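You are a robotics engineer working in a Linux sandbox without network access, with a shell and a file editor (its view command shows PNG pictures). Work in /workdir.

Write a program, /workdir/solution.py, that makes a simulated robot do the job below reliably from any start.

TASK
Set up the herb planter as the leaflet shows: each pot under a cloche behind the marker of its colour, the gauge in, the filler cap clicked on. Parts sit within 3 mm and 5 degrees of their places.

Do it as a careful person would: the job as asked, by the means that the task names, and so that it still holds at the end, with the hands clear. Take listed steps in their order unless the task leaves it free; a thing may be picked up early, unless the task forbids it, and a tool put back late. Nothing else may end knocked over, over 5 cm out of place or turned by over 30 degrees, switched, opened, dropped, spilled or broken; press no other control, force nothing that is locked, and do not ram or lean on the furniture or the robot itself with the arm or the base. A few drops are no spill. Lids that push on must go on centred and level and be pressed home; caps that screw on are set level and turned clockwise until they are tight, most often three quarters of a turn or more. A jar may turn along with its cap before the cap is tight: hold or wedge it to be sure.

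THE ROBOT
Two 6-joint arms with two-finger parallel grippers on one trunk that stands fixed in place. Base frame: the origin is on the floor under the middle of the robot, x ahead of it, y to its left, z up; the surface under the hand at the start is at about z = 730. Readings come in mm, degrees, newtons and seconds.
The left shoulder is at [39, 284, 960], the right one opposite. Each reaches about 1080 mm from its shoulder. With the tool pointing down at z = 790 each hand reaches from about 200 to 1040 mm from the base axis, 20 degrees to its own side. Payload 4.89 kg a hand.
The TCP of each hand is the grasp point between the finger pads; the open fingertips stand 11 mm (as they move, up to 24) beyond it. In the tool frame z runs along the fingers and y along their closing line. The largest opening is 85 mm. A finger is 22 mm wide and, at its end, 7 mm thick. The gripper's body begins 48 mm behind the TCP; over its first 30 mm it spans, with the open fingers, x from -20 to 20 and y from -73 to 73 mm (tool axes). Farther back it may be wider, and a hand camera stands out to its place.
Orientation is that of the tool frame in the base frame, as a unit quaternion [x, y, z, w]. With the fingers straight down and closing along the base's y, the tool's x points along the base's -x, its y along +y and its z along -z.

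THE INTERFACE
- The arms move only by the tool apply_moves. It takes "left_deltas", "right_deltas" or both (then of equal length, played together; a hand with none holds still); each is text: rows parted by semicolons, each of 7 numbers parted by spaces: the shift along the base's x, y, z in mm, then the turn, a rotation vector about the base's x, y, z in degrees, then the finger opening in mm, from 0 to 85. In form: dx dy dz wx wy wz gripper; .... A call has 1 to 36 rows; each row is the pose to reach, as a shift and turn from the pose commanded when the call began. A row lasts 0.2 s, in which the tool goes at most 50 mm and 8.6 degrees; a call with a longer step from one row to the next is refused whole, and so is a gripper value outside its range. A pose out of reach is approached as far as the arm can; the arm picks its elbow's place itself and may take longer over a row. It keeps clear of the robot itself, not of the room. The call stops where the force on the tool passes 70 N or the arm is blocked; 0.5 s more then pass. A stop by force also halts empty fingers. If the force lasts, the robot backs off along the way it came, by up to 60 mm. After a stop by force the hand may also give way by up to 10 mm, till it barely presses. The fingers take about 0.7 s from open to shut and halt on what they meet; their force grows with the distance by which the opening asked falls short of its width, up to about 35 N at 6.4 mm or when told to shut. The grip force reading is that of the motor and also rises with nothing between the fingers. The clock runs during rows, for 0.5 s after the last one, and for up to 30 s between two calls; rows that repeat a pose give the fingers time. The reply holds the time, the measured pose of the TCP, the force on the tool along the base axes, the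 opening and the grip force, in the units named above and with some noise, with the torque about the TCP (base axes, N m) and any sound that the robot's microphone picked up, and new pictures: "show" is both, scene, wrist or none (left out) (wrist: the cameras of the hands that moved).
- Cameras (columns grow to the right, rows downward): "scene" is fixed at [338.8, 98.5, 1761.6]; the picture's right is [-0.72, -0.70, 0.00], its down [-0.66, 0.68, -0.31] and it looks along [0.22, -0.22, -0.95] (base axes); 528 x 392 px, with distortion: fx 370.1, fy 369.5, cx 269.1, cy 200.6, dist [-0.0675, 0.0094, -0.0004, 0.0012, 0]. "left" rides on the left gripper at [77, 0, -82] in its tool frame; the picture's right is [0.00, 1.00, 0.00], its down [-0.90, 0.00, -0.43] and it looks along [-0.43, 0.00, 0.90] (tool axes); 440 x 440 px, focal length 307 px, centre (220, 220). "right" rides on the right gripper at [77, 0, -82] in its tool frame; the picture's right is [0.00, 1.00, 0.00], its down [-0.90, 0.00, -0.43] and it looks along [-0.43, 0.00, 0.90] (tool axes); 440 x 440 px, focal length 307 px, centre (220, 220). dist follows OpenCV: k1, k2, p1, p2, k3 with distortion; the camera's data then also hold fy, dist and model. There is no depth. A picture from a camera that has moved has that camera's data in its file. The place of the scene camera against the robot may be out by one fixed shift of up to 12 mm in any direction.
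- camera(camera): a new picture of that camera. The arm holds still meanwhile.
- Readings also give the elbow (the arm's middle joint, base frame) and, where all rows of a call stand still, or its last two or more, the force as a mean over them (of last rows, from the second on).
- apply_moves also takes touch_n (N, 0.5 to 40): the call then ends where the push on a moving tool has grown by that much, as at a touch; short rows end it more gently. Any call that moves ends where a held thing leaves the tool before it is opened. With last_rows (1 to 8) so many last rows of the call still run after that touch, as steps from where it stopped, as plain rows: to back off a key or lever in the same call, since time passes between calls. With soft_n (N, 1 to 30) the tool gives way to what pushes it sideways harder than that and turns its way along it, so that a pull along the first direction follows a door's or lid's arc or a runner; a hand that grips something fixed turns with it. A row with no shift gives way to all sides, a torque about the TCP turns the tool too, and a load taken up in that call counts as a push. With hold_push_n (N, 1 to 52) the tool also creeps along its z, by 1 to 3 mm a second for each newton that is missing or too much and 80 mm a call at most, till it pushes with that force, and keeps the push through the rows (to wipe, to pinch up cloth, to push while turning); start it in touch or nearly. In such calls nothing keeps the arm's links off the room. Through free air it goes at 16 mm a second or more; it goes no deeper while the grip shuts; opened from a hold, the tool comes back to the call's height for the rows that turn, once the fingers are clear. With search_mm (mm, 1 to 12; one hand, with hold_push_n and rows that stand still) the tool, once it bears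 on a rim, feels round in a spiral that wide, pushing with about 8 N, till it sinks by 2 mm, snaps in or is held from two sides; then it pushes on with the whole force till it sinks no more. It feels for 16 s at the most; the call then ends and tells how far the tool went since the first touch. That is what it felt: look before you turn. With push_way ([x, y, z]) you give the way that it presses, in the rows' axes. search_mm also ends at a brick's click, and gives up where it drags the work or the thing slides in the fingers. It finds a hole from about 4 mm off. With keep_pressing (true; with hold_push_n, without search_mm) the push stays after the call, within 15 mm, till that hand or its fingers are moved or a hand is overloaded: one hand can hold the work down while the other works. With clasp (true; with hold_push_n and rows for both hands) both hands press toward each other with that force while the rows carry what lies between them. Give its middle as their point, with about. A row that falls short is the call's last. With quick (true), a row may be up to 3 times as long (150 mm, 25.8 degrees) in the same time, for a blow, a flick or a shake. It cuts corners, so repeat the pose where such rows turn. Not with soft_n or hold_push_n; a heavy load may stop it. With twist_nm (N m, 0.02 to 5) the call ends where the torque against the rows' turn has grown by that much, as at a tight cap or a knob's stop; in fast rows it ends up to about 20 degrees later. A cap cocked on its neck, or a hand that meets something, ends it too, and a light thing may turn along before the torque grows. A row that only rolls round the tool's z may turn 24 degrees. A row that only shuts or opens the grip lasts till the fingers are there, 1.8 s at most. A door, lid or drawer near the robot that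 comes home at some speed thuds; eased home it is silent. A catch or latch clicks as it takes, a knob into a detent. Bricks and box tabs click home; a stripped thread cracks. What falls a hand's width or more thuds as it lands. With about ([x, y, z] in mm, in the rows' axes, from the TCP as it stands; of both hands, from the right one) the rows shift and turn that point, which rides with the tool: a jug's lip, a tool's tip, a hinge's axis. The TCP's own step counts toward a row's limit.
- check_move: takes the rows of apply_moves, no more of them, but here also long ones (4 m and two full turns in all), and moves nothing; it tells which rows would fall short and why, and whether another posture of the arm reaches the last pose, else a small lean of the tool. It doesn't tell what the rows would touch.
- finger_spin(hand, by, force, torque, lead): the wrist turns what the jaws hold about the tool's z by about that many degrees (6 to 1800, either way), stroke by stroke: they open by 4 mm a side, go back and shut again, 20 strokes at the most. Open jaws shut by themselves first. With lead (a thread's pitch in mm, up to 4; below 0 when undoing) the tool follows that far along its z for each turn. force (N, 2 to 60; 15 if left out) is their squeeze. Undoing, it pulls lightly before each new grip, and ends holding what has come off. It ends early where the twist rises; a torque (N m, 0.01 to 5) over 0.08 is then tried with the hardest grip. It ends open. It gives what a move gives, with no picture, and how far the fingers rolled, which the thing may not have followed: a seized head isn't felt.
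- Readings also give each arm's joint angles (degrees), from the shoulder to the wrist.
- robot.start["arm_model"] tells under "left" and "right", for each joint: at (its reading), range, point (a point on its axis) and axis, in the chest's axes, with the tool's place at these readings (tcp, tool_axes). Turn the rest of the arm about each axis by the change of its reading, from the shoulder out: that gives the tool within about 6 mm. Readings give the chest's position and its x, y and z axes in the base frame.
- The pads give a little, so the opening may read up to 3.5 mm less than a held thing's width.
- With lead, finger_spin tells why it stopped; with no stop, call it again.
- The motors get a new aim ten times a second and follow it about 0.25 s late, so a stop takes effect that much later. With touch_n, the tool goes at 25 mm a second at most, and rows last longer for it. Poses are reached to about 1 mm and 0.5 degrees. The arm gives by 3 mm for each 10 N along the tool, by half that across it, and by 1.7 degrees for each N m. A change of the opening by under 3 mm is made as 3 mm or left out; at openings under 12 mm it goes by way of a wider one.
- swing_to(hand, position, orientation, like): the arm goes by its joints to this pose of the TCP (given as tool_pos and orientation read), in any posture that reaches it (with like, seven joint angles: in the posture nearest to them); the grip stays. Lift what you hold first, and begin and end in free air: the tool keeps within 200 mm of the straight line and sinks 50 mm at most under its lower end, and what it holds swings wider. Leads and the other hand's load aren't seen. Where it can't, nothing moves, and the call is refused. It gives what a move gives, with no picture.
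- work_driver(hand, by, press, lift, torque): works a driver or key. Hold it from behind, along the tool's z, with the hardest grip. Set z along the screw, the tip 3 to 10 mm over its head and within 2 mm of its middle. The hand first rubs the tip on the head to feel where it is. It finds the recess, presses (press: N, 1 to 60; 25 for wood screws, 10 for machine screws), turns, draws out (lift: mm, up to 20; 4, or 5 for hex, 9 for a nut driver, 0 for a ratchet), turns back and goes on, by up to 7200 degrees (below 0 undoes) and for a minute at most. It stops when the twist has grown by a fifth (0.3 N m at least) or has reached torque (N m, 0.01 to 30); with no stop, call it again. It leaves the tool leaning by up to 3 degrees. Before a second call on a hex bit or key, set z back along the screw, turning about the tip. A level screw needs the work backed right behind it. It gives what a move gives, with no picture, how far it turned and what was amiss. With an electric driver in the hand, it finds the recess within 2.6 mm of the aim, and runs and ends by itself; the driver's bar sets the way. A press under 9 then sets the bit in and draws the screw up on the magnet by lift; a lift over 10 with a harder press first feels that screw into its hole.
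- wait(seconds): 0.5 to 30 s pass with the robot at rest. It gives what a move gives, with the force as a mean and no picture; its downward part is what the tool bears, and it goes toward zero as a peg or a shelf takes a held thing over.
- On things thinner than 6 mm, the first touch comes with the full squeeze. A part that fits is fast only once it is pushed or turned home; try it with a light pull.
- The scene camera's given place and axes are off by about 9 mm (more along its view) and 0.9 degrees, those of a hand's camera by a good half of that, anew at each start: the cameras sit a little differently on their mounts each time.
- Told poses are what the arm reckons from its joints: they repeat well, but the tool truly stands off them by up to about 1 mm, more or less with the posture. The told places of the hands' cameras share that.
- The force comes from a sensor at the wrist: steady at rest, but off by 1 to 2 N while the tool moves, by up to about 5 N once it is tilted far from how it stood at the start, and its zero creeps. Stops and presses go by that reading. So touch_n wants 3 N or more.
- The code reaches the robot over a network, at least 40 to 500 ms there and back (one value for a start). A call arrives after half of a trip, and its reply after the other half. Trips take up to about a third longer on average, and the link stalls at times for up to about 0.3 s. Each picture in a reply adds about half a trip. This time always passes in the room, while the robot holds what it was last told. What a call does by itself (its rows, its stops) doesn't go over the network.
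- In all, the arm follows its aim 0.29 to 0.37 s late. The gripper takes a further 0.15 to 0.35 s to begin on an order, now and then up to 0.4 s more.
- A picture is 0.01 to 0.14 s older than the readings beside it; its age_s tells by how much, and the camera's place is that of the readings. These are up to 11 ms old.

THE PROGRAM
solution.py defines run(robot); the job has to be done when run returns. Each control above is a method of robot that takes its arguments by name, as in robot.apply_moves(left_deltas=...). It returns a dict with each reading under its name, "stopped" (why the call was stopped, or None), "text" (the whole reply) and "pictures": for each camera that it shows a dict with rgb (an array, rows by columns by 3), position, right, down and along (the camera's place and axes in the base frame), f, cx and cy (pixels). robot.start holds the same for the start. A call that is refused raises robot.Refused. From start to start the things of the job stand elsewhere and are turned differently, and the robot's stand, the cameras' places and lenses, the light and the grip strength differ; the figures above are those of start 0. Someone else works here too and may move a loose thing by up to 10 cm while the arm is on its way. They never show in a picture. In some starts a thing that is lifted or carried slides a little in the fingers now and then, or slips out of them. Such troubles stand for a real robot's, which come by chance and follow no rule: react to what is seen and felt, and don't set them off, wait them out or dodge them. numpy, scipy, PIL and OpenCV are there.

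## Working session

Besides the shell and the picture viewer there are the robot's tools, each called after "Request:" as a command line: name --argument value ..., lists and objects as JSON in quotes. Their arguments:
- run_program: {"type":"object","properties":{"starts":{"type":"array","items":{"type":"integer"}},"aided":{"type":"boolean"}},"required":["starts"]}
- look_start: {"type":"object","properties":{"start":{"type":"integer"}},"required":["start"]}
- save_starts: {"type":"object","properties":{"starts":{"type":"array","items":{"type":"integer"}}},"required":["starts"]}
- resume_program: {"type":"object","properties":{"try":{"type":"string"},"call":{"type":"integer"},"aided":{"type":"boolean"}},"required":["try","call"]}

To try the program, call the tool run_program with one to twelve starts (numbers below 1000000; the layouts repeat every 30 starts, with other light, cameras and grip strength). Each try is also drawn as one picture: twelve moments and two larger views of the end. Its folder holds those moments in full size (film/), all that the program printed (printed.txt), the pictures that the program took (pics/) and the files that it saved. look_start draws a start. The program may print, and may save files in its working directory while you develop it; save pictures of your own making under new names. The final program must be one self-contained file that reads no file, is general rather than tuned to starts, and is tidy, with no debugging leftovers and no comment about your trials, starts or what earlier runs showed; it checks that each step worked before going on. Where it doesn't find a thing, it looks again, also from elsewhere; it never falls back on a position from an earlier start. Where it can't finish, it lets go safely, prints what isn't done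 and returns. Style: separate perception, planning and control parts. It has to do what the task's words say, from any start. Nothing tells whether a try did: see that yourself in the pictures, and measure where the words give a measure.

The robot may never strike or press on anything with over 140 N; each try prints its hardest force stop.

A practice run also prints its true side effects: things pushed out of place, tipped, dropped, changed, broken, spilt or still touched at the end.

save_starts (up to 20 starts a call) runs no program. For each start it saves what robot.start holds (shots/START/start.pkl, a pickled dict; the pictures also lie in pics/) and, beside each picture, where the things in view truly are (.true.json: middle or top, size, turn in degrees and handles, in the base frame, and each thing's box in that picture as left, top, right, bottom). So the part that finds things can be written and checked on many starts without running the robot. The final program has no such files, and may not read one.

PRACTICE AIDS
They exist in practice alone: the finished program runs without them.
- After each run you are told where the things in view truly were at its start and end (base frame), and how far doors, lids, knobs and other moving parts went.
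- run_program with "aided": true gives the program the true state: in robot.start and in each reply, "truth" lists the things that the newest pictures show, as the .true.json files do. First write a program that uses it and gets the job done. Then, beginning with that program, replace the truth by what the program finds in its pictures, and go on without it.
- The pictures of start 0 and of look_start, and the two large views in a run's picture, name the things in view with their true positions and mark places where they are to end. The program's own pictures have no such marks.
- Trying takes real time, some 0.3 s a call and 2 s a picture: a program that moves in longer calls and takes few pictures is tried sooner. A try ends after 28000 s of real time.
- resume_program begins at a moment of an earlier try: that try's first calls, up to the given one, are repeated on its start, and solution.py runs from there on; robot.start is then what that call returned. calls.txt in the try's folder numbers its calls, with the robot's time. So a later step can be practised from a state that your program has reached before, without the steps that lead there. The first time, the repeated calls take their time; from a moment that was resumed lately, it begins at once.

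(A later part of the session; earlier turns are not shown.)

```bash
cd /workdir && cat dev/src/30_scene.py dev/src/40_kin.py
```

```text
# =============================================================================
# Perception: the things on the table
# =============================================================================

WORK_CENTRE, WORK_REACH = (650.0, -170.0), 780.0
SEAT_TOLERANCE = 2.5


@dataclass
class Hold:
    """A thing in the fingers."""
    thing: Thing
    home: np.ndarray        # where it can be set down again
    taken: np.ndarray       # the tool's pose in the thing's frame when the fingers shut
    grasp: np.ndarray       # the same now
    bias: np.ndarray = field(default_factory=shift)     # what the picture was off by while the pose was known


class Scene:
    """What is known of the table and the parts."""

    def __init__(self):
        self.trough = Thing("the trough", TROUGH, "beige")
        self.deck = Thing("the deck", DECK, "grey", shift(z=TROUGH_HEIGHT + DECK_PLATE))
        self.cap = Thing("the filler cap", CAP, "teal", shift(*NECK))
        self.pots = [Thing(f"the {colour} pot", POT, colour) for colour in HERB_COLOURS]
        self.markers = [Thing(f"the {colour} marker", MARKER, colour) for colour in HERB_COLOURS]
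        self.gauge = Thing("the gauge", GAUGE, "white", shift(*SOCKET, SOCKET_TOP - GAUGE.entry))
        self.cloches = [Thing(f"cloche {number}", CLOCHE, "green") for number in (1, 2, 3)]
        self.chart = Chart(WORK_CENTRE, WORK_REACH, 5.0)
        self.table = self.leaflet = None    # their outlines on the table's level
        self.holders = {}                   # points on the racks and stands, by the name of what waited there
        self.arrange(HERB_COLOURS)

    def arrange(self, colours):
        """Gives the herbs their places, in this order toward the filler end."""
        for things in (self.pots, self.markers):
            things.sort(key=lambda thing: colours.index(thing.colour))
        for x, pot, marker, cloche in zip(HOLE_X, self.pots, self.markers, self.cloches):
            pot.place = shift(x, HOLE_Y, -POT.entry)
            marker.place = shift(x, RAIL_Y, RAIL_TOP - MARKER.entry)
            cloche.place = shift(x, HOLE_Y, 0)

    @property
    def parts(self):
        """What goes onto the deck, in the order of the leaflet."""
        return [self.cap, *self.pots, *self.markers, self.gauge, *self.cloches]

    @property
    def things(self):
        return [self.trough, self.deck, *self.parts]

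    def others(self, thing):
        return [other for other in self.things if other.name != thing.name and other.pose is not None]

    def obstacles(self, thing):
        """Points on all other things."""
        return np.vstack([np.zeros((1, 3)), *self.holders.values(),
                          *(other.points(other.kind.bulk) for other in self.others(thing))])

    def base_of(self, thing):
        return self.trough if thing.kind is DECK else self.deck

    def seat(self, thing):
        return self.base_of(thing).pose @ thing.place

    def ground_levels(self, thing):
        """The heights on which a thing may rest."""
        if thing.kind is TROUGH:
            return [TABLE_Z]
        if thing.done:
            return [thing.pose[2, 3] - thing.posture.rest]
        if thing.kind.holder and not thing.fallen:
            return [BOARD_Z]
        return [BOARD_Z, TABLE_Z] + ([self.deck.pose[2, 3]] if self.deck.done else [])

    def note(self, thing, pose, posture):
        """Notes how a thing rests; what is built together with it moves along."""
        if thing.kind.large and thing.done and self.deck.done:
            change = pose @ inv(thing.pose)
            for other in self.others(thing):
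                if other.done:
                    other.pose = change @ other.pose
        thing.pose, thing.posture, thing.last_seen = pose, posture, None
        if thing.kind.holder and not thing.handled:
            self.holders[thing.name] = thing.points(thing.kind.holder)

    def lose(self, thing, point):
        """Notes that a thing has to be sought, first near this point. The planter is kept where it was."""
        thing.last_seen = point
        if not (thing.kind.large and thing.done):
            thing.pose, thing.done = None, False

    # ---- shapes ----

    def edges(self, thing, eye):
        if thing.kind is TROUGH:
            return trough_edges(eye)
        if thing.kind is not DECK:
            return part_edges(thing, eye)
        riders = [(part, inv(self.deck.pose) @ part.pose) for part in self.parts if part.done]
        groups = deck_edges(eye, thing.done)
        for part, pose in riders:
            if part.kind in (CAP, POT):
                groups += [edges.moved(pose).where(slice(None, None, 3))
                           for edges in part_edges(part, apply(inv(pose), eye))]
        for part, pose in riders:
            groups = [edges.unhidden(eye, part.kind.solids, pose) for edges in groups]
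        return groups

    def shape(self, thing):
        """A thing's edges as a function of the eye, less what the things around it hide."""
        screens = [other for other in self.others(thing)
                   if not other.kind.large and not (other.done and thing.kind is DECK)
                   and distance(other.pose, thing.pose) < (260 if thing.kind.large else 130)]

        def edges_from(eye):
            groups = self.edges(thing, eye)
            for screen in screens:
                groups = [edges.unhidden(eye, screen.kind.solids, inv(thing.pose) @ screen.pose) for edges in groups]
            return groups
        return edges_from

    # ---- things at rest ----

    def fit(self, thing, views, reach=8.0):
        """Fits a thing that rests at about its pose."""
        shape, guess, level = self.shape(thing), thing.pose, inv(thing.posture.frame)
        yaw = 5.0 if thing.posture.symmetry else 0.01
        if thing.kind is DECK and not thing.done:
            return fit_shape(shape, views, guess, (8, 8, 3, 0.5, 0.5, yaw), reach)
        grounds = self.ground_levels(thing)
        if len(grounds) > 1 and views[-1].camera.calibrated:
            guess = fit_shape(shape, views, guess, (8, 8, 4, 0.01, 0.01, yaw), reach, level).pose
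            foot = (guess @ level)[2, 3] - thing.posture.rest
            guess = shift(z=min((ground - foot for ground in grounds), key=abs)) @ guess
        return fit_shape(shape, views, guess, (8, 8, 0.01, 0.01, 0.01, yaw), reach, level)

    def measure(self, thing, views):
        """Measures a thing where it was last seen; tells whether it is there."""
        fit = self.fit(thing, views)
        if fit.good:
            self.note(thing, fit.pose, thing.posture)
        return fit.good

    def is_there(self, thing, view):
        fit = self.fit(thing, [view])
        return fit.shows and distance(fit.pose, thing.pose) < (5.0 if thing.kind.large else 3.0)

    def follow(self, thing, views):
        """Measures a thing at or near where it was; tells how far it has gone, or None where it is lost."""
        before = thing.pose
        if self.measure(thing, views) or self.find(thing, views[-1:], origin(before), 130):
            return distance(thing.pose, before)
        self.lose(thing, origin(before))
        return None

    def follow_neighbours(self, thing, view):
        """Measures the loose things around a thing, as far as the view shows them."""
        for other in self.others(thing):
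            if (other.kind in (CAP, POT, CLOCHE) and not other.done and distance(other.pose, thing.pose) < 200
                    and view.shows(other.points(other.kind.bulk)).mean() > 0.8 and not self.measure(other, [view])):
                self.find(other, [view], origin(other.pose), 130)

    def in_seat(self, thing, views):
        """Tells whether a part shows in its seat, and notes it there if so."""
        seated = replace(thing, pose=self.seat(thing), posture=thing.kind.upright, done=True)
        tilt, yaw = 1.0 if thing.kind is DECK else 0.01, 5.0 if seated.posture.symmetry else 0.01
        fit = fit_shape(self.shape(seated), views, seated.pose, (8, 8, 2, tilt, tilt, yaw))
        if not fit.good or distance(fit.pose, seated.pose) > SEAT_TOLERANCE:
            return False
        if norm(rotvec(inv(seated.pose) @ fit.pose)) > (1.5 if thing.kind is DECK else 4.0):
            return False
        self.note(thing, seated.pose, seated.posture)
        thing.done = True
        return True

    # ---- finding ----

    def take_stock(self, views):
        """Maps the table and the leaflet, and seeks all things that are missing."""
        if self.table is None:
            green = self.chart.share(views, [view.mask("table") for view in views], TABLE_Z)
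            self.table = self.chart.largest_patch(green > 0.1)
        for thing in self.things:
            if self.table is not None and (thing.pose is None or thing.last_seen is not None):
                self.find(thing, views)
            if self.leaflet is None and self.trough.pose is not None:
                paper = [binary_fill_holes(view.mask("white") & ~self.trough_pixels(view)) for view in views]
                self.leaflet = self.chart.largest_patch(self.chart.share(views, paper, TABLE_Z) > 0.4)

    def trough_pixels(self, view):
        return view.silhouette([apply(self.trough.pose, TROUGH.pieces[0].corners)], 5)

    def plausible(self, thing):
        """Whether a thing may rest at its pose: on the table, off the leaflet's pictures and not in another's place."""
        point = origin(thing.level_frame)
        if depth_within(self.table, point) < 50:
            return False
        if thing.kind is not TROUGH and self.leaflet is not None and depth_within(self.leaflet, point) > -15:
            return False
        if thing.kind.large:
            return True
        on_deck = point[2] - thing.posture.rest > BOARD_Z + 20
        if self.deck.done and on_deck != (depth_within(self.deck.points(DECK.bulk[:1]), point) > 0):
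            return False
        return all(norm((other.points(other.kind.bulk) - point)[:, :2], axis=1).min() > 13
                   for other in self.others(thing) if not other.kind.large and other.kind is not MARKER)

    def guesses(self, thing, views, centre, reach):
        """Yields the likely ways in which a thing rests near the centre, each with a score."""
        for posture in (thing.kind.upright, *(thing.kind.fallen if thing.handled else ())):
            trial = replace(thing, posture=posture)
            grounds = [ground for ground in self.ground_levels(trial) if ground != TABLE_Z] or [TABLE_Z]
            for ground in grounds[:None if thing.handled else 1]:
                found = [(frame, score) for frame, score in
                         itertools.islice(seek(thing, posture, views, centre, reach, ground), 40)
                         if self.plausible(replace(trial, pose=frame @ posture.frame))]
                for frame, score in found[:4]:
                    for spin in (0, 180) if trial.fallen else (0,):
                        yield replace(trial, pose=frame @ turn(z=spin) @ posture.frame), score

    def find(self, thing, views, centre=WORK_CENTRE, reach=WORK_REACH):
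        """Seeks a thing within reach of the centre; tells whether it was found."""
        rated = []
        for guess, score in self.guesses(thing, views, centre, reach):
            section = apply(guess.level_frame, guess.posture.section[0])
            nearest = sorted(views, key=lambda view: norm(view.eye - section[0]) - 500 * view.shows(section).mean())[:2]
            together = all(view.camera.calibrated for view in nearest)
            for group in [nearest] if together else [[view] for view in nearest]:
                fit = self.fit(guess, group, 14 if thing.kind.large else 5)
                if fit.good:
                    rated.append((score + 2 * fit.share, fit.pose, guess.posture))
        if rated:
            self.note(thing, *max(rated, key=lambda entry: entry[0])[1:])
        return bool(rated)

    def room(self, views):
        """For each cell of the chart, the distance to whatever is neither bare table nor the trough."""
        bare, seen, covered = (np.zeros((self.chart.size,) * 2, bool) for _ in range(3))
        for view in views:
            trough = self.trough_pixels(view)
            bare |= self.chart.draw(view, view.mask("table") & ~trough, TABLE_Z) > 0.5
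            seen |= self.chart.draw(view, view.unhidden & ~trough, TABLE_Z) > 0.5
            covered |= self.chart.draw(view, trough, TABLE_Z) > 0.5
        free = cv2.medianBlur((bare | (covered & ~seen)).astype(np.uint8), 3)
        columns, rows = np.clip(self.chart.cells(self.obstacles(self.trough)), 0, self.chart.size - 1).astype(int).T
        free[rows, columns] = 0
        inside, outside = (cv2.distanceTransform(mask, cv2.DIST_L2, 5) for mask in (free, 1 - free))
        return self.chart.cell * (inside - outside)

    # ---- things in the hand ----

    def fit_held(self, hold, view, leeway, may_have_slid=False):
        guess = view.tool @ inv(hold.taken) @ inv(hold.bias)
        shape, posture = self.shape(replace(hold.thing, pose=guess)), hold.thing.posture
        if may_have_slid:
            guess = guess @ shift(z=-seek_slide(shape, view, guess))
        return fit_shape(shape, [view], guess, leeway, 3.0 if may_have_slid else 8.0,
                         inv(posture.frame) @ shift(*posture.grip))

    def learn_grasp(self, hold, view):
        """Takes from the picture how a thing sits in the fingers."""
        leeway = (3, 1, 3, 1, 3, 0.5) if hold.thing.kind.large else (2, 0.3, 2, 0.3, 2, 0.01)
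        fit = self.fit_held(hold, view, leeway)
        if fit.shows:
            hold.taken = hold.grasp = inv(fit.pose) @ view.tool

    def learn_bias(self, hold, view):
        """Notes how a thing shows in the fingers while its pose is still known."""
        fit = self.fit_held(hold, view, (2, 0.3, 1, 0.3, 0.5, 0.01))
        if fit.shows:
            hold.bias = inv(fit.pose) @ view.tool @ inv(hold.taken)

    def follow_held(self, hold, view):
        """Notes how far an upright thing has slid in the fingers since they shut, and what it hides."""
        fit = self.fit_held(hold, view, (0.4, 0.2, 2, 0.1, 0.5, 0.01), may_have_slid=True)
        if fit.shows:
            grasp = inv(fit.pose @ hold.bias) @ view.tool
            hold.grasp = grasp if distance(grasp, hold.taken) > 0.8 else hold.taken
        view.load = hold.thing.kind.solids, view.tool @ inv(hold.grasp)
# =============================================================================
# Planning
# =============================================================================

class Kinematics:
    """Tells in which posture an arm reaches a pose, from the robot's model of it."""
    MARGIN = np.array([8.0, 8.0, 12.0, 8.0, 8.0, 6.0])

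    def __init__(self, start, side):
        model = start["arm_model"][side]
        chest = shift(*start["chest position"])
        chest[:3, :3] = np.array(start["chest axes"]).T
        self.used = [i for i, axis in enumerate(model["axis"]) if any(axis)]
        self.axes = unit(np.array(model["axis"])[self.used] @ chest[:3, :3].T)
        self.points = apply(chest, np.array(model["point"])[self.used])
        self.home = np.array(model["at"])[self.used]
        limits = np.array(model["range"])[self.used]
        self.low, self.high = limits[:, 0] + self.MARGIN, limits[:, 1] - self.MARGIN
        tool = shift(*model["tcp"])
        tool[:3, :3] = np.array(model["tool_axes"]).T
        self.tool = chest @ tool
        self.base = self.points[0]

    def _forward(self, angles):
        pose, axes, points = np.eye(4), [], []
        for axis, point, angle in zip(self.axes, self.points, angles - self.home):
            axes.append(pose[:3, :3] @ axis)
            points.append(apply(pose, point))
            joint = turn(*(axis * angle))
            joint[:3, 3] = point - joint[:3, :3] @ point
            pose = pose @ joint
        return pose @ self.tool, np.array(axes), np.array(points)

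    def solve(self, target):
        """The joint angles for this pose of the TCP, or None where it is out of easy reach."""
        angles = self.home.copy()
        for _ in range(25):
            pose, axes, points = self._forward(angles)
            error = np.r_[target[:3, 3] - pose[:3, 3], 200 * np.cross(pose[:3, 2], target[:3, 2])]
            if norm(error) < 0.5:
                roll = rotvec(target @ inv(pose)) @ axes[5]
                angles[5] = wrap(angles[5] + roll)
                return angles if self.low[5] <= angles[5] <= self.high[5] else None
            spin = axes[:5] - np.outer(axes[:5] @ pose[:3, 2], pose[:3, 2])
            slopes = np.c_[np.cross(axes[:5], pose[:3, 3] - points[:5]), 200 * spin].T
            change = np.degrees(np.linalg.solve(slopes.T @ slopes + 25 * np.eye(5), slopes.T @ error))
            change /= max(1.0, abs(change).max() / 25)
            moved = np.clip(angles[:5] + change, self.low[:5], self.high[:5])
            if abs(moved - angles[:5]).max() < 0.002:
                break
            angles[:5] = moved
        return None

    def heading(self, point):
        """The direction in which the arm points to reach this point."""
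        return np.degrees(np.arctan2(point[1] - self.base[1], point[0] - self.base[0]))
```

```bash
cd /workdir && cat dev/src/50_plan.py dev/src/60_arm.py dev/src/65_lookout.py
```

```text
SIDE_SIGN = {"left": 1.0, "right": -1.0}
TRAVEL_Z = 930.0        # the empty hand passes over everything at this height of the TCP
TROUGH_LIFT = 18.0
WORK_SITE = (420.0, -20.0)


def park_pose(side):
    return shift(420, 570 * SIDE_SIGN[side], 1020) @ DOWN


def survey_poses(side, round_number):
    """Four poses from which a hand sees its half of the table; each round gives other ones."""
    ahead, aside = ((0, 0), (90, -90), (-60, 110))[round_number % 3]
    inner, outer = (-40, 230) if side == "left" else (-310, -590)
    stations = [(350, outer, 0), (650, outer, -12), (630, inner, -12), (350, inner, 0)]
    return [shift(x + ahead, y + aside, 1070) @ turn(y=pitch) @ DOWN for x, y, pitch in stations]


def facing_pose(point, distance, pitch):
    """The pose at which a hand's camera sees a point from the robot's side, clear of the fingers."""
    tool = turn(y=pitch) @ DOWN
    camera = tool @ MOUNT @ turn(x=8)
    return shift(*(point - distance * camera[:3, 2] - origin(camera))) @ tool


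def overview_pose(thing, grasp):
    """From where a thing and its neighbours are seen first; a marker in its rack is seen from the side."""
    if thing.kind is TROUGH:
        return at_height(thing.pose @ shift(y=-grasp[1, 3]) @ grasp, TRAVEL_Z + 30)
    if thing.kind is MARKER and not thing.fallen:
        return at_height(thing.pose @ turn(z=-55) @ grasp, TRAVEL_Z - 40)
    return at_height(thing.pose @ grasp, max(TRAVEL_Z, (thing.pose @ grasp)[2, 3] + 70))


def hovering_pose(kinematics, point, height, roll):
    """The pose of a hand that points down at a point from this height over it, rolled so far from the arm's way."""
    return shift(*point) @ shift(z=height) @ turn(z=kinematics.heading(point) + roll) @ DOWN


def within_reach(kinematics, pose):
    """The pose, drawn toward the arm's base as far as it takes to reach it."""
    inward = unit((kinematics.base - origin(pose)) * [1, 1, 0])
    trials = (shift(*(way * inward)) @ pose for way in range(0, 300, 15))
    return next((trial for trial in trials if kinematics.solve(trial) is not None), pose)


def clearance(tool, gap, obstacles):
    """How far the hand at this pose stays from the obstacles."""
    local = apply(inv(tool), obstacles)
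    local = local[norm(local - [0, 0, -50], axis=1) < 170][:, None]
    boxes = np.vstack([finger_boxes(gap), BODY_BOXES])
    return norm(np.maximum(np.maximum(boxes[:, 0] - local, local - boxes[:, 1]), 0), axis=2).min(initial=99)


def hand_cost(kinematics, tool, gap, obstacles):
    """Lower for a hand pose with more room and a wrist nearer to the middle of its range."""
    room = clearance(tool, gap, obstacles)
    roll = wrap(yaw_of(tool @ DOWN) - kinematics.heading(origin(tool)))
    return np.inf if room < 1.5 else 3 * max(0.0, 12 - room) + 0.03 * abs(roll)


def cheapest_in_reach(options):
    """Of options that are each a cost, an arm's kinematics, its poses and a result, the best result in reach."""
    for cost, kinematics, poses, result in sorted(options, key=lambda option: option[0]):
        if cost < np.inf and all(kinematics.solve(pose) is not None for pose in poses):
            return result
    return None


def carry_height(kind, obstacles):
    """The height of an upright thing's frame at which it passes over the obstacles."""
    return max(obstacles[:, 2].max(), BOARD_Z + 60) + 22 + kind.upright.rest


def grasp_pose(posture, flip, lean):
    """The tool's pose in the frame of a part that it holds, leaning about its closing line."""
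    contact = 5.0
    rise = contact + 0.7 * PAD_HALF * abs(np.sin(np.radians(lean)))
    return (inv(posture.frame) @ shift(*posture.grip) @ shift(z=rise) @ turn(z=flip) @ turn(y=lean)
            @ shift(z=tip_reach(posture.width) - contact) @ DOWN)


@dataclass
class Grip:
    spin: float         # the turn of the thing's frame, within its symmetry, that the grasp refers to
    grasp: np.ndarray
    opening: float


def plan_grip(kinematics, thing, obstacles, goal=None):
    """How this arm takes a thing, such that it also reaches the goal, if one is given; None if it cannot."""
    posture = thing.posture
    spins = [0] if thing.kind is MARKER else np.arange(0, 360, posture.symmetry or 15)
    flips = (0, 180) if posture.symmetry else (0,)
    lift = 55.0 if thing.kind is TROUGH else max(55.0, carry_height(thing.kind, obstacles) - thing.pose[2, 3])
    options = []
    for spin, flip, lean, spare in itertools.product(spins, flips, (0, -7, -14, -21, -28, 14), (24, 12, 6)):
        grip = Grip(spin, grasp_pose(posture, flip, lean), min(FULL_OPENING, posture.width + spare))
        tool = thing.pose @ turn(z=spin) @ grip.grasp
        poses = [tool, shift(z=lift) @ tool] + ([] if goal is None else [goal @ turn(z=spin) @ grip.grasp])
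        cost = hand_cost(kinematics, tool, grip.opening, obstacles) + 0.5 * abs(lean) + 0.05 * (24 - spare) ** 2
        options.append((cost, kinematics, poses, grip))
    return cheapest_in_reach(options)


def plan_spin(kinematics, hold, seat, obstacles):
    """The turn about its axis with which a held thing best goes into its seat; None if the arm cannot."""
    posture = hold.thing.posture
    lift = carry_height(hold.thing.kind, obstacles) - seat[2, 3]
    options = []
    for spin in range(0, 360, posture.symmetry or 15):
        tool = seat @ turn(z=spin) @ hold.grasp
        cost = hand_cost(kinematics, tool, release_opening(posture), obstacles)
        options.append((cost + 30 * bool(posture.symmetry and spin), kinematics, [tool, shift(z=lift) @ tool], spin))
    return cheapest_in_reach(options)


def release_opening(posture):
    return max(14.0, posture.width + 9)


def meeting_pose(planter, taker_side):
    """Where a part that lay on its side is handed over: behind the planter, its top slanting up toward the taker."""
    middle = shift(planter[0, 3] + 170, planter[1, 3], TRAVEL_Z)
    return middle @ turn(z=90 * SIDE_SIGN[taker_side]) @ on_its_side(35, slope=45)


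class TroughPlanner:
    """Finds a free place for the trough, square in front of the robot, and a way to it over the bare table."""

    def __init__(self, chart, room):
        self.chart, self.room = chart, room
        self.outline = resample(planter_outline(0), 25.0)[0]

    def crowding(self, state, wanted):
        """How far the trough at this x, y and yaw falls short of the wanted room."""
        points = apply(shift(*state[:2]) @ turn(z=state[2]), self.outline)
        columns, rows = np.clip(self.chart.cells(points).round(), 0, self.chart.size - 1).astype(int).T
        return max(0.0, wanted - self.room[rows, columns].min())

    def site(self, arms):
        """The pose of the site, with the deck's rail toward the robot."""
        states = itertools.product(np.arange(320, 700, 10), np.arange(-200, 120, 20), [-90])
        for state in sorted(states, key=lambda s: 20 * self.crowding(s, 65) + norm(np.subtract(s[:2], WORK_SITE))):
            pose = shift(*state[:2], TABLE_Z) @ turn(z=state[2])
            ends = [at_height(shift(*apply(pose, (x, 0, 0))) @ DOWN, z)
                    for x in (-HALF_LENGTH, HALF_LENGTH) for z in (TROUGH_HEIGHT + TABLE_Z, 1000)]
            if all(kinematics.solve(end) is not None for kinematics in arms for end in ends):
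                return pose if self.crowding(state, 10) == 0 else None
        return None

    def route(self, kinematics, start, site, grasp):
        """The trough's poses along the way with the most room, or None where the arm cannot follow any."""
        first = np.r_[start[:2, 3], yaw_of(start)]
        options = []
        for turning in wrap(yaw_of(site) - first[2], 180) + np.array([-180, 0, 180]):
            last = np.r_[site[:2, 3], first[2] + turning]
            for back, aside, share in itertools.product((0, 40, 80), (-60, -30, 0, 30, 60), (0, 0.25, 0.5, 0.75, 1)):
                loose = first + (-back, aside, share * turning)
                for bend in (0, 0.5, 1):
                    drawn = np.array([last[0], loose[1], loose[2] + bend * (last[2] - loose[2])])
                    states = [first, loose, drawn, last]
                    way = np.vstack([np.linspace(a, b, 6)[1:] for a, b in zip(states, states[1:])])
                    cost = (sum(self.crowding(state, 45) ** 2 for state in way)
                            + 2 * abs(turning) + norm(np.diff(states, axis=0)[:, :2], axis=1).sum())
                    poses = [shift(x, y, TABLE_Z + TROUGH_LIFT) @ turn(z=yaw) for x, y, yaw in states[1:]]
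                    options.append((cost, kinematics, [pose @ grasp for pose in poses], poses))
        return cheapest_in_reach(options)
# =============================================================================
# Control: the arms
# =============================================================================

class Setback(Exception):
    """A step did not go as it should; the message tells how."""


class Arm:
    """One arm with its gripper and camera."""
    TOUCH_N = 4.0

    def __init__(self, robot, side):
        self.robot, self.side = robot, side
        self.kinematics = Kinematics(robot.start, side)
        self.opening = FULL_OPENING
        self.hold = None
        self.snaps = 0
        self._read(robot.start)
        picture = robot.start["pictures"][side]
        self.camera = Camera(apply(inv(self.pose), picture["position"]))
        seek_fingers(View(picture, self.camera, self.gap))

    def _read(self, reply):
        self.pose = shift(*reply[self.side + "_tool_pos"])
        self.pose[:3, :3] = Rotation.from_quat(reply[self.side + "_orientation"]).as_matrix()
        self.gap = float(reply[self.side + "_finger_gap"])
        self.force = np.array(reply.get(self.side + "_mean force", reply[self.side + "_contact_force"]), float)
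        self.joints = np.array(reply[self.side + "_joint angles"], float)[self.kinematics.used]
        self.snaps += "snap" in str(reply.get("heard", ""))
        return reply

    @property
    def held_pose(self):
        return self.pose @ inv(self.hold.grasp)

    @property
    def has_lost_hold(self):
        return self.hold is not None and self.gap < 0.5 * self.hold.thing.posture.width

    def send(self, rows, **options):
        """Plays rows of a shift and a turn; tells whether a touch ended them."""
        text = "; ".join(" ".join("%.3f" % value for value in (*row, self.opening)) for row in rows)
        try:
            stopped = self._read(self.robot.apply_moves(**{self.side + "_deltas": text}, **options))["stopped"]
        except self.robot.Refused as refusal:
            raise Setback(f"a move was refused: {refusal}") from refusal
        if self.has_lost_hold or (stopped and "left the tool" in stopped):
            raise Setback("it slipped out of the fingers")
        if stopped and not options:
            raise Setback(stopped)
        return bool(stopped)

    def look(self):
        return View(self.robot.camera(camera=self.side)["pictures"][self.side], self.camera, self.gap)

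    def move(self, target, step=40.0):
        """Goes to a pose in a straight line, rolling the way that the wrist allows."""
        start = self.pose
        travel = origin(target) - origin(start)
        yaw = wrap(yaw_of(target @ inv(start)))
        goal = self.kinematics.solve(target) if abs(yaw) > 45 else None
        if goal is not None:
            swing = (goal[0] - self.joints[0]) * self.kinematics.axes[0][2]
            roll = (goal[5] - self.joints[5]) * np.sign(self.kinematics.axes[5][2])
            yaw += 360 * round((swing + roll - yaw) / 360)
        lean = rotvec(turn(z=-yaw) @ target @ inv(start))
        count = int(np.ceil(1.3 * max(norm(travel) / step, (abs(yaw) + norm(lean)) / min(8.0, step / 4), 0.1)))
        shares = np.interp(np.arange(1, count + 1) / count, (0, 0.15, 0.85, 1), (0, 0.06, 0.94, 1))
        done = 0.0
        for begin in range(0, count, 20):
            base = turn(z=done * yaw) @ turn(*(done * lean))
            rows = [np.r_[(share - done) * travel, rotvec(turn(z=share * yaw) @ turn(*(share * lean)) @ inv(base))]
                    for share in shares[begin:begin + 20]]
            done = shares[begin:begin + 20][-1]
            self.send(rows + rows[-1:] * int(done == 1.0))

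    def is_at(self, target, tolerance):
        return distance(target, self.pose) < tolerance and norm(rotvec(target @ inv(self.pose))) < tolerance

    def travel(self, target, height=TRAVEL_Z, step=40.0):
        """Goes to a pose by way of this height at least."""
        rise, over = (at_height(pose, max(height, pose[2, 3])) for pose in (self.pose, target))
        for pose in (rise, over, target):
            if not self.is_at(pose, 2.0):
                self.move(pose, step)

    def rise(self):
        if self.pose[2, 3] < TRAVEL_Z - 2:
            self.move(at_height(self.pose, TRAVEL_Z))

    def look_from(self, pose, height=TRAVEL_Z):
        """Looks with the empty hand from this pose, or from as near to it as the arm reaches."""
        if self.pose[2, 3] < height - 2:
            self.move(at_height(self.pose, height))
        self.opening = FULL_OPENING
        self.travel(within_reach(self.kinematics, pose), height)
        if self.gap < FULL_OPENING - 2:
            self.grip(FULL_OPENING)
        return self.look()

    def settle(self, target):
        """Goes to a pose close by and takes out what the arm misses it by."""
        for _ in range(3):
            if not self.is_at(target, 0.25):
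                self.move(target, step=15.0)

    def slide(self, travel, step=10.0, **options):
        """Shifts the tool from where it is commanded to be; tells whether a touch ended that."""
        count = max(1, int(np.ceil(norm(travel) / step)))
        for begin in range(0, count, 34):
            rows = [np.r_[np.multiply(travel, (k + 1) / count), 0, 0, 0] for k in range(min(34, count - begin))]
            if self.send(rows + rows[-1:], **options):
                return True
        return False

    def lower(self, depth, step):
        """Goes straight down; tells whether a touch ended that."""
        return self.slide((0, 0, -depth), step, touch_n=self.TOUCH_N)

    def feel_way_down(self, push):
        """Feels round for the way into a seat, and pushes into it."""
        self.send([np.zeros(6)] * 3, hold_push_n=push, search_mm=4.0, push_way=[0, 0, -1])

    def grip(self, opening):
        self.opening = float(np.clip(opening, 0, FULL_OPENING))
        self.send([np.zeros(6)] * 3)

    def let_go(self):
        """Opens the fingers a little and draws them off the thing."""
        posture, self.hold = self.hold.thing.posture, None
        self.grip(release_opening(posture))
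        self.slide(25 * UP, 6.0)
        self.slide(50 * UP, 25.0)

    def park(self):
        if not self.is_at(park_pose(self.side), 5.0):
            self.rise()
            self.opening = FULL_OPENING
            self.travel(park_pose(self.side))


class Arms:
    """Both arms. While one of them works, the other waits aside."""

    def __init__(self, robot):
        self.both = [Arm(robot, side) for side in SIDE_SIGN]
        self.working = self.both[0]

    def __iter__(self):
        return iter(self.both)

    def other(self, arm):
        return self.both[1 - self.both.index(arm)]

    def by_nearness(self, point):
        return sorted(self.both, key=lambda arm: norm((arm.kinematics.base - point)[:2]))

    def use(self, arm):
        self.other(arm).park()
        self.working = arm
        return arm
# =============================================================================
# Control: looking around
# =============================================================================

class Lookout:
    """Moves the empty hands to where their cameras see what has to be known."""

    def __init__(self, arms, scene):
        self.arms, self.scene = arms, scene
        self.surveys = 0

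    def survey(self):
        """Looks over the whole table, from other places each time, for all that is missing."""
        views = []
        for arm in self.arms:
            self.arms.use(arm)
            own = [arm.look_from(pose) for pose in survey_poses(arm.side, self.surveys)]
            if self.surveys == 0:
                arm.camera.balance(own)
            views += own
        self.surveys += 1
        self.scene.take_stock(views)
        return views

    def study_leaflet(self, views):
        """Takes the order of the herbs from the leaflet's view from above; tells whether these views led to it."""
        for view in views:
            panel = leaflet_panel(view)
            if panel is not None:
                middle = view.on_plane(np.argwhere(panel).mean(0)[::-1], TABLE_Z + 40)
                arm = self.arms.use(self.arms.by_nearness(middle)[0])
                colours = read_leaflet(arm.look_from(facing_pose(middle, 330, -15))) or read_leaflet(view)
                if colours:
                    self.scene.arrange(colours)
                    return True
        return False

    def follow(self, thing, views):
        """Measures a thing in new views; tells how far it has gone."""
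        gone = self.scene.follow(thing, views)
        if gone is None:
            raise Setback(f"{thing.name} is not where it was")
        return gone

    def calibrate(self, arm):
        """Calibrates an arm's camera on the deck, which it sees from three sides."""
        if arm.camera.calibrated:
            return
        deck = self.scene.deck
        self.arms.use(arm)
        poses = [hovering_pose(arm.kinematics, origin(deck.pose), 150, roll) for roll in (-85, 85, 0)]
        views = [arm.look_from(pose, pose[2, 3] if index else TRAVEL_Z) for index, pose in enumerate(poses)]
        self.follow(deck, views[-1:])
        before = arm.camera.offset
        if calibrate(views, self.scene.shape(deck), deck.pose) < 0.7:
            arm.camera.offset = before
            raise Setback("the views of the deck do not agree")
        arm.camera.calibrated = True
        self.scene.measure(deck, views)

    def measure_trough(self, arm):
        """Measures the trough in views of both its ends."""
        trough = self.scene.trough
        square = min((trough.pose @ turn(z=spin) for spin in (-90, 90)), key=lambda pose: abs(yaw_of(pose)))
        self.follow(trough, [arm.look_from(at_height(square @ shift(y=y) @ DOWN, TRAVEL_Z)) for y in (-70, 70)])

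    def look_twice(self, arm, point, height, rolls):
        self.arms.use(arm)
        return [arm.look_from(hovering_pose(arm.kinematics, point, height, roll)) for roll in rolls]

    def search(self, thing):
        """Seeks a lost thing, first around where it was last seen, then all over the table."""
        scene = self.scene
        if thing.last_seen is not None:
            centre = np.r_[thing.last_seen[:2], TABLE_Z]
            views = self.look_twice(self.arms.by_nearness(centre)[0], centre, 240, (-50, 50))
            if scene.find(thing, views, centre, 250):
                return
        if thing.handled and thing.place is not None and self.inspect(thing):
            return
        self.survey()
        if thing.pose is None or thing.last_seen is not None:
            raise Setback(f"{thing.name} is nowhere to be seen")

    def inspect(self, thing):
        """Looks at a part's seat from two sides; tells whether it sits there."""
        scene = self.scene
        point = np.r_[scene.seat(thing)[:2, 3], TABLE_Z]
        views = self.look_twice(self.arms.by_nearness(point)[0], point, 220, (-60, 60))
        if thing.kind is not DECK:
            self.follow(scene.deck, views)
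        return scene.in_seat(thing, views)
```

```bash
cd /workdir && cat dev/src/68_handling.py dev/src/70_job.py; cat dev/rec.py dev/e.sh dev/s.sh dev/build.sh
```

```text
# =============================================================================
# Control: taking parts and putting them in
# =============================================================================

class Picker:
    """Gets a part into a hand, held as it is needed upright."""

    def __init__(self, arms, scene, lookout):
        self.arms, self.scene, self.lookout = arms, scene, lookout

    def choose_arm(self, thing, goal=None):
        obstacles = self.scene.obstacles(thing)
        for arm in self.arms.by_nearness(origin(thing.pose)):
            if plan_grip(arm.kinematics, thing, obstacles, goal) is not None:
                return arm
        self.scene.lose(thing, origin(thing.pose))
        raise Setback("no hand can get at it")

    def aim(self, arm, thing, goal):
        """Brings the open hand over a thing, measures it from there and returns the grasp."""
        scene, views = self.scene, []
        for _ in range(6):
            grip = plan_grip(arm.kinematics, thing, scene.obstacles(thing), goal)
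            if grip is None:
                raise Setback("the hand cannot get at it")
            thing.pose, posture = thing.pose @ turn(z=grip.spin), thing.posture
            above = shift(z=55) @ thing.pose @ grip.grasp
            if views:
                arm.opening = grip.opening
                arm.travel(above, TRAVEL_Z if norm((origin(above) - origin(arm.pose))[:2]) > 30 else above[2, 3])
                views.append(arm.look())
            else:
                views.append(arm.look_from(overview_pose(thing, grip.grasp)))
            if self.lookout.follow(thing, views[-2:]) > 6.0 or thing.posture is not posture:
                views = views[-1:]
            elif len(views) > 1:
                return grip.grasp
            scene.follow_neighbours(thing, views[-1])
        raise Setback("it does not stay in one place")

    def reach_down(self, arm, thing, target):
        """Lowers the open fingers around a thing. Where they have to reach the ground, they feel for it."""
        posture = thing.posture
        arm.settle(at_height(target, arm.pose[2, 3]))
        to_ground = posture.rest + posture.grip[2] < 1.0
        if arm.lower(arm.pose[2, 3] - target[2, 3] - 5 * to_ground, 4.0):
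            raise Setback("a finger met something on the way down")
        if to_ground and arm.lower(12, 1.0):
            target = at_height(target, arm.pose[2, 3] + tip_reach(posture.width) - tip_reach(arm.gap))
        arm.settle(target)
        if not self.scene.is_there(thing, arm.look()):
            raise Setback("it is not between the fingers")

    def shut(self, arm, thing, pose):
        """Shuts the fingers on a thing at this pose, which they centre between them."""
        opening, width = arm.opening, thing.posture.width
        arm.grip(0)
        gap = arm.gap
        if not max(1.0, width - 3.5) < gap < width + 2.0:
            arm.grip(opening)
            raise Setback(f"the fingers shut to {gap:.0f} mm")
        view = arm.look()
        local = inv(view.tool) @ pose
        off_centre = apply(local @ inv(thing.posture.frame), thing.posture.grip)[1]
        grasp = inv(shift(y=-off_centre) @ local)
        arm.hold = Hold(thing, pose, grasp, grasp)
        thing.pose, thing.done, thing.handled = None, False, True
        return view

    def pick(self, arm, thing, goal=None):
        self.arms.use(arm)
        grasp = self.aim(arm, thing, goal)
        self.reach_down(arm, thing, thing.pose @ grasp)
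        view = self.shut(arm, thing, thing.pose)
        if thing.kind.large:
            self.scene.learn_grasp(arm.hold, view)
        else:
            self.scene.learn_bias(arm.hold, view)

    def fetch(self, thing, goal=None):
        """Lifts a part and returns the arm that then holds it."""
        arm = self.choose_arm(thing, goal)
        self.lookout.calibrate(arm)
        if thing.kind is DECK:
            self.lookout.measure_trough(self.arms.use(arm))
        self.pick(arm, thing, goal)
        arm.slide(34 * UP, 5.0)
        return self.hand_over(arm) if thing.fallen else arm

    def hand_over(self, giver):
        """Has the other hand take a part that lay on its side by its top; returns that hand's arm."""
        taker, hold = self.arms.other(giver), giver.hold
        thing, fallen = hold.thing, hold.thing.posture
        upright = thing.kind.upright
        giver.travel(meeting_pose(self.scene.trough.pose, taker.side) @ hold.grasp, step=30.0)
        pose = giver.held_pose
        target = min((pose @ grasp_pose(upright, flip, 0) for flip in (0, 180)), key=lambda tool: tool[0, 0])
        approach = 65 * pose[:3, 2]
        taker.opening = upright.width + 14
        taker.travel(shift(*approach) @ target)
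        taker.settle(shift(*approach) @ target)
        try:
            if taker.slide(-approach, 3.0, touch_n=taker.TOUCH_N):
                raise Setback("a finger of the other hand met something")
            taker.settle(target)
            thing.posture = upright
            self.shut(taker, thing, pose)
        except Setback:
            thing.posture = fallen
            taker.slide(approach)
            taker.park()
            raise
        taker.hold.home = shift(*hold.home[:2, 3], (hold.home @ inv(fallen.frame))[2, 3] - fallen.rest)
        giver.hold = None
        giver.grip(fallen.width + 12)
        giver.slide(-70 * giver.pose[:3, 2])
        self.arms.use(taker)
        self.scene.learn_grasp(taker.hold, taker.look())
        return taker

    def free_hand(self, arm):
        """Leaves an arm empty and clear of the things: what it holds goes back to where it came from."""
        hold = arm.hold
        if hold is not None:
            try:
                if not arm.has_lost_hold:
                    self.set_down(arm)
            except Setback as setback:
                print(f"{hold.thing.name}: {setback}")
            self.scene.lose(hold.thing, origin(arm.held_pose))
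            arm.let_go()
        arm.rise()

    def set_down(self, arm):
        hold = arm.hold
        lift = TROUGH_LIFT if hold.thing.kind is TROUGH else 34.0
        above = shift(z=lift) @ hold.home @ hold.grasp
        arm.travel(above, above[2, 3] if hold.thing.kind is TROUGH else TRAVEL_Z + 40, 25.0)
        arm.settle(above)
        arm.lower(lift + 2, 1.5)


class Insertion:
    """Brings the part that an arm holds into its seat."""
    TRIES = 4

    def __init__(self, arm, scene, lookout):
        self.arm, self.scene, self.lookout = arm, scene, lookout
        self.hold, self.thing = arm.hold, arm.hold.thing
        obstacles = scene.obstacles(self.thing)
        self.spin = plan_spin(arm.kinematics, self.hold, scene.seat(self.thing), obstacles)
        if self.spin is None:
            raise Setback("the hand cannot get at its seat")
        self.high = carry_height(self.thing.kind, obstacles) - self.seat[2, 3]

    @property
    def seat(self):
        return self.scene.seat(self.thing) @ turn(z=self.spin)

    @property
    def offset(self):
        """Where the part is, in its seat's frame."""
        return origin(inv(self.seat) @ self.arm.held_pose)

    def tool_over(self, height, behind=0.0):
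        """The tool's pose with the part at this height over its seat, and so far behind it."""
        return shift(*(behind * self.scene.seat(self.thing)[:3, 1])) @ self.seat @ shift(z=height) @ self.hold.grasp

    def go(self, pose, step=25.0):
        self.arm.travel(pose, self.tool_over(self.high)[2, 3], step)

    def watch(self):
        """Measures the part in the fingers and what it goes into; tells whether that has kept its place."""
        view = self.arm.look()
        self.scene.follow_held(self.hold, view)
        return self.lookout.follow(self.scene.base_of(self.thing), [view]) < 4.0

    def line_up(self):
        """Brings the part to just over its seat; tells whether it is there. The deck would hide its seat."""
        arm, entry = self.arm, self.thing.kind.entry
        if self.thing.kind is DECK:
            self.go(self.tool_over(self.high + 40, behind=115) @ shift(x=-90))
            if not self.watch():
                return False
        self.go(self.tool_over(self.high))
        if self.thing.kind is not DECK and not self.watch():
            return False
        arm.move(self.tool_over(entry + 9), 15.0)
        if self.thing.kind is not DECK and not self.watch():
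            return False
        arm.settle(self.tool_over(entry + 3))
        return True

    def sink(self):
        """Lowers the part till it bears; tells whether that is in its seat."""
        arm, kind = self.arm, self.thing.kind
        bears = (arm.lower(8, 1.0) or (self.offset[2] > 6 and arm.lower(self.offset[2] - 4, 2.5))
                 or arm.lower(self.offset[2] + 10, 1.0))
        if bears and self.offset[2] > 2.2 and kind is not CLOCHE:
            arm.feel_way_down(10.0)
        if not bears or (kind is not DECK and not self.watch()):
            return False
        return self.offset[2] < 0.4 * kind.entry and norm(self.offset[:2]) < (2.0 if kind is CLOCHE else 5.0)

    def run(self):
        if self.thing.kind is not DECK:
            self.go(self.tool_over(self.high, behind=110))
        for _ in range(self.TRIES):
            if self.line_up() and self.sink():
                self.arm.let_go()
                return
        raise Setback("it does not go into its seat")
# =============================================================================
# Control: the job
# =============================================================================

class Job:
    """The leaflet's steps, each tried again where its check fails."""
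    TRIES = 5

    def __init__(self, robot):
        self.arms = Arms(robot)
        self.scene = Scene()
        self.lookout = Lookout(self.arms, self.scene)
        self.picker = Picker(self.arms, self.scene, self.lookout)
        self.survey_views = None

    @property
    def cap_clicked(self):
        return any(arm.snaps for arm in self.arms)

    def run(self):
        scene = self.scene
        for _ in range(3):
            self.survey_views = self.lookout.survey()
            if self.lookout.study_leaflet(self.survey_views):
                break
        else:
            print("The leaflet could not be read; the pots are only matched to their markers.")
        if not (self.attempt(scene.trough, self.draw_trough) and self.attempt(scene.deck, self.install)):
            return
        for _ in range(2):
            for part in scene.parts:
                if not part.done and (part.kind is not CLOCHE or scene.pots[scene.cloches.index(part)].done):
                    self.attempt(part, self.install)
            self.attempt(scene.deck, self.review)
            if all(part.done for part in scene.parts):
                return

    def attempt(self, thing, step):
        for _ in range(self.TRIES):
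            try:
                for needed in (self.scene.base_of(thing), thing):
                    if needed.pose is None or needed.last_seen is not None:
                        self.lookout.search(needed)
                step(thing)
                return True
            except Setback as setback:
                print(f"{thing.name}: {setback}")
                for arm in self.arms:
                    self.picker.free_hand(arm)
        return False

    def finish(self):
        for arm in self.arms:
            self.picker.free_hand(arm)
        for arm in self.arms:
            arm.park()

    def report(self):
        missing = [f"{thing.name} is not in its place" for thing in self.scene.things if not thing.done]
        missing += [] if self.cap_clicked else ["the filler cap was not heard to click on"]
        print(f"Not done: {'; '.join(missing)}." if missing else "The planter is set up.")

    # ---- the steps ----

    def draw_trough(self, trough):
        """Carries the trough, low over the table, to where both arms reach all of it."""
        views, self.survey_views = self.survey_views or self.lookout.survey(), None
        planner = TroughPlanner(self.scene.chart, self.scene.room(views))
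        site = planner.site([arm.kinematics for arm in self.arms])
        if site is None:
            raise Setback("there is no free place for it")
        arm = self.picker.choose_arm(trough)
        self.picker.pick(arm, trough)
        route = planner.route(arm.kinematics, arm.hold.home, site, arm.hold.grasp)
        if route is None:
            raise Setback("the arm cannot carry it to a free place")
        arm.slide(TROUGH_LIFT * UP, 5.0)
        for pose in route:
            arm.move(pose @ arm.hold.grasp, 25.0)
        arm.lower(TROUGH_LIFT + 1, 2.0)
        arm.let_go()
        self.scene.note(trough, site, TROUGH.upright)
        self.lookout.measure_trough(arm)
        if distance(trough.pose, site) > 25:
            raise Setback("it has not come to its place")
        trough.done = True

    def install(self, thing):
        """Takes a part, puts it into its seat and checks that it sits there."""
        scene = self.scene
        if scene.deck.done:
            for arm in self.arms:
                self.lookout.calibrate(arm)
        if not thing.done:
            arm = self.picker.fetch(thing, scene.seat(thing) if thing.kind is DECK else None)
            Insertion(arm, scene, self.lookout).run()
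            self.check(arm, thing)
        if thing is scene.cap and not self.cap_clicked:
            self.press_cap()

    def check(self, arm, thing):
        """Looks whether a part that has just been let go sits in its seat."""
        scene = self.scene
        scene.lose(thing, origin(scene.seat(thing)))
        view = arm.look_from(at_height(arm.pose, max(TRAVEL_Z, arm.pose[2, 3])))
        if thing.kind is not DECK:
            self.lookout.follow(scene.deck, [view])
        if not (scene.in_seat(thing, [view]) or self.lookout.inspect(thing)):
            raise Setback("it does not sit in its seat")

    def press_cap(self):
        """Presses on the cap with the shut fingers till it snaps on."""
        cap = self.scene.cap
        arm = self.arms.use(self.arms.working)
        self.lookout.follow(self.scene.deck, [arm.look_from(hovering_pose(arm.kinematics, origin(cap.pose), 140, 0))])
        arm.grip(0)
        above = hovering_pose(arm.kinematics, origin(cap.pose), CAP_TOP + tip_reach(0) + 7, 0)
        arm.travel(above)
        arm.settle(above)
        unloaded = arm.force[2]
        arm.lower(12, 1.0)
        pushed = 0.0
        while not self.cap_clicked and arm.force[2] - unloaded < 52 and pushed < 24:
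            arm.slide(-3 * UP, 1.0)
            pushed += 3
        arm.slide((pushed + 45) * UP, 8.0)
        if not self.cap_clicked:
            raise Setback("it did not snap on")

    def review(self, deck):
        """Looks over the whole planter; a part that is not seen in its seat has to be put in again."""
        scene, arm = self.scene, self.arms.working
        views = [arm.look_from(hovering_pose(arm.kinematics, apply(deck.pose, (x, 0, 0)), 190, 0)) for x in (-70, 70)]
        self.lookout.follow(deck, views)
        for part in scene.parts:
            if part.done and not (scene.in_seat(part, views) or self.lookout.inspect(part)):
                scene.lose(part, origin(part.pose))


def run(robot):
    job = Job(robot)
    try:
        job.run()
    except Setback as setback:
        print(f"Stopped early: {setback}")
    try:
        job.finish()
    except Setback as setback:
        print(f"The hands could not be cleared: {setback}")
    job.report()
# ---- dev only: recording ----
import pickle as _pk, time as _time, builtins as _bi
_N=[0]; _LOG=open('log.txt','w'); _T={'truth':None,'time':0,'calls':0}
def _log(*a): _bi.print('[%d %.0fs]'%(_T['calls'],_T['time']),*a,file=_LOG,flush=True)
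def print(*a): _log('PRINT',*a); _bi.print(*a)
def P(T): return '(%.1f %.1f %.1f yaw %.1f tilt %.1f)'%(*T[:3,3],yaw_of(T),tilt_of(T))
def _pi(t): return None if t.posture is None else [t.kind.upright,*t.kind.fallen].index(t.posture)
def _look(self):
    o=self.robot.camera(camera=self.side); pic=o["pictures"][self.side]; _N[0]+=1; _T['calls']+=1
    _T['truth']=o.get('truth')
    h=self.hold; sc=_T['job'].scene
    _pk.dump(dict(pic=pic,mount=self.camera.offset.copy(),told=origin(self.camera.mount),cal=self.camera.calibrated,gain=self.camera.gain,gap=self.gap,side=self.side,truth=o.get('truth'),
        hold=h and (h.thing.name,h.grasp,h.bias,h.taken),things=[(t.name,t.pose,t.done,_pi(t),t.handled) for t in sc.things],maps=(sc.table,sc.leaflet,sc.holders)),open('v%03d.pkl'%_N[0],'wb'))
    v=View(pic,self.camera,self.gap); v.n=_N[0]; v.truth=o.get('truth'); _log('look v%03d'%v.n,self.side,P(self.pose@DOWN),'gap',self.gap)
    _changes(o.get('truth'))
    return v
Arm.look=_look
_SEEN={}
def _changes(tr):
    if any(a.hold for a in getattr(_T['job'],'arms',[])): return
    for t in tr or []:
        if t['name']!='planter trough' and abs(t['centre'][2]-{'pot':778,'ker':811,'uge':788,'che':830,'cap':801.5,'eck':794}.get(t['name'][-3:],0))<1 and t['tilt']<2: continue
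        k=t['name']; c=np.array(t['centre']); old=_SEEN.setdefault(k,[])
        near=[o for o in old if norm(o[0]-c)<4 and abs(o[1]-t['tilt'])<4]
        if not near:
            if len(old)>=(3 if k=='cloche' else 1): _log('   TRUE',k,t['centre'],'yaw',t['yaw'],'tilt',t['tilt'])
            old.append((c,t['tilt']))
_read0=Arm._read
def _read(self,r):
    _read0(self,r); _T['time']=r['time']; _T['calls']+=1; _T['text']=r.get('text')
    if r.get('stopped') or r.get('heard'): _log('   STOP' if r.get('stopped') else '   ',(r.get('stopped') or '')[:130],r.get('heard',''),P(self.pose@DOWN),self.force,'gap',self.gap)
    return r
Arm._read=_read
def _true(th,view,pose):
    if not getattr(view,'truth',None): return None
    key='cloche' if th.kind is CLOCHE else th.name.split()[-1]
    c=[t for t in view.truth if t['name'].endswith(key) and (th.kind not in (POT,MARKER) or t['name'].startswith(th.colour))]
    if not c: return None
    t=min(c,key=lambda t:norm(np.array(t['centre'])-origin(pose)))
    mid=apply(pose,(0,0,2.5 if th.kind is DECK else t['size'][2]/2))
    sym=th.kind.upright.symmetry
    return 'err %s'%(mid-t['centre']).round(1)+(' yaw %.1f'%wrap(yaw_of(pose)-t['yaw'],sym) if sym and not t['tilt']>20 else '')+(' ttilt %d'%t['tilt'] if t['tilt'] else '')
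def _wrap(cls,name):
    def deco(f):
        old=getattr(cls,name); setattr(cls,name,lambda self,*a,**k:f(old,self,*a,**k))
    return deco
_fs0=fit_shape
def fit_shape(*a,**k): _T['fit']=_fs0(*a,**k); return _T['fit']
def _F(f): return '%.2f/%d/%.1f'%(f.share,f.count,f.spread)
@_wrap(Scene,'fit')
def _(old,self,thing,views,*a,**k):
    f=old(self,thing,views,*a,**k); _log('   fit',thing.name,'p%d'%_pi(thing),[getattr(v,'n',0) for v in views],P(f.pose),_F(f),_true(thing,views[-1],f.pose) or ''); return f
@_wrap(Scene,'in_seat')
def _(old,self,thing,views):
    seat=self.seat(thing); r=old(self,thing,views); f=_T['fit']; d=inv(seat)@f.pose
    _log('   seat' if r else '   SEAT?',thing.name,[v.n for v in views],origin(d).round(1),rotvec(d).round(1),_F(f),_true(thing,views[-1],f.pose) or ''); return r
def _held(tag):
    def f(old,self,hold,view):
        t0=hold.taken; old(self,hold,view); f=_T['fit']; d=t0@inv(view.tool)@f.pose@(hold.bias if tag=='held' else np.eye(4)); now=view.tool@inv(hold.grasp)
        _log('   '+tag,hold.thing.name,'change',origin(d).round(1),rotvec(d).round(1),_F(f),'GRASP',_true(hold.thing,view,now) or '','tilt %.0f'%tilt_of(now))
    return f
_wrap(Scene,'follow_held')(_held('held')); _wrap(Scene,'learn_bias')(_held('bias')); _wrap(Scene,'learn_grasp')(_held('learn'))
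@_wrap(Job,'__init__')
def _(old,self,robot): _T['job']=self; _T['calls']=-2; old(self,robot); _changes(robot.start.get('truth'))
@_wrap(Job,'attempt')
def _(old,self,thing,step): _log('=====',thing.name,step.__name__); return old(self,thing,step)
@_wrap(Insertion,'sink')
def _(old,self):
    r=old(self); _log('   sunk' if r else '   NOTSUNK',self.thing.name,self.offset.round(1),'F',self.arm.force); return r
@_wrap(Arm,'feel_way_down')
def _(old,self,*a):
    p=self.pose; _log('   FEEL from',P(p@DOWN)); old(self,*a); _log('   felt',(origin(self.pose)-origin(p)).round(1),self.force,_T['text'][:260].replace('\n',' '))
#!/bin/bash
# events of a run
grep -E "PRINT|TRUE|left the tool|FEEL|felt|NOTSUNK|SEAT\?" $1/log.txt | sed 's/stopped in row/row/; s/the commanded pose is now[^(]*//' | tr -s ' ' | cut -c1-${2:-170}
#!/bin/bash
# s.sh rundir from to
awk -v a=$2 -v b=$3 '{n=substr($1,2)+0; if(n>=a&&n<=b) print}' $1/log.txt | sed 's/stopped in row/row/; s/the force on the tool changed by as much as was asked[^(]*/TOUCH /' | tr -s ' ' | cut -c1-${4:-165}
#!/bin/bash
cd /workdir
python3 - "$@" <<'PY'
import sys,glob
parts=[open(f).read().strip('\n') for f in sorted(glob.glob('dev/src/*.py'))+sys.argv[1:]]
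open('solution.py','w').write('\n\n\n'.join(parts)+'\n')
PY
python3 -c "import ast;ast.parse(open('/workdir/solution.py').read())"
```

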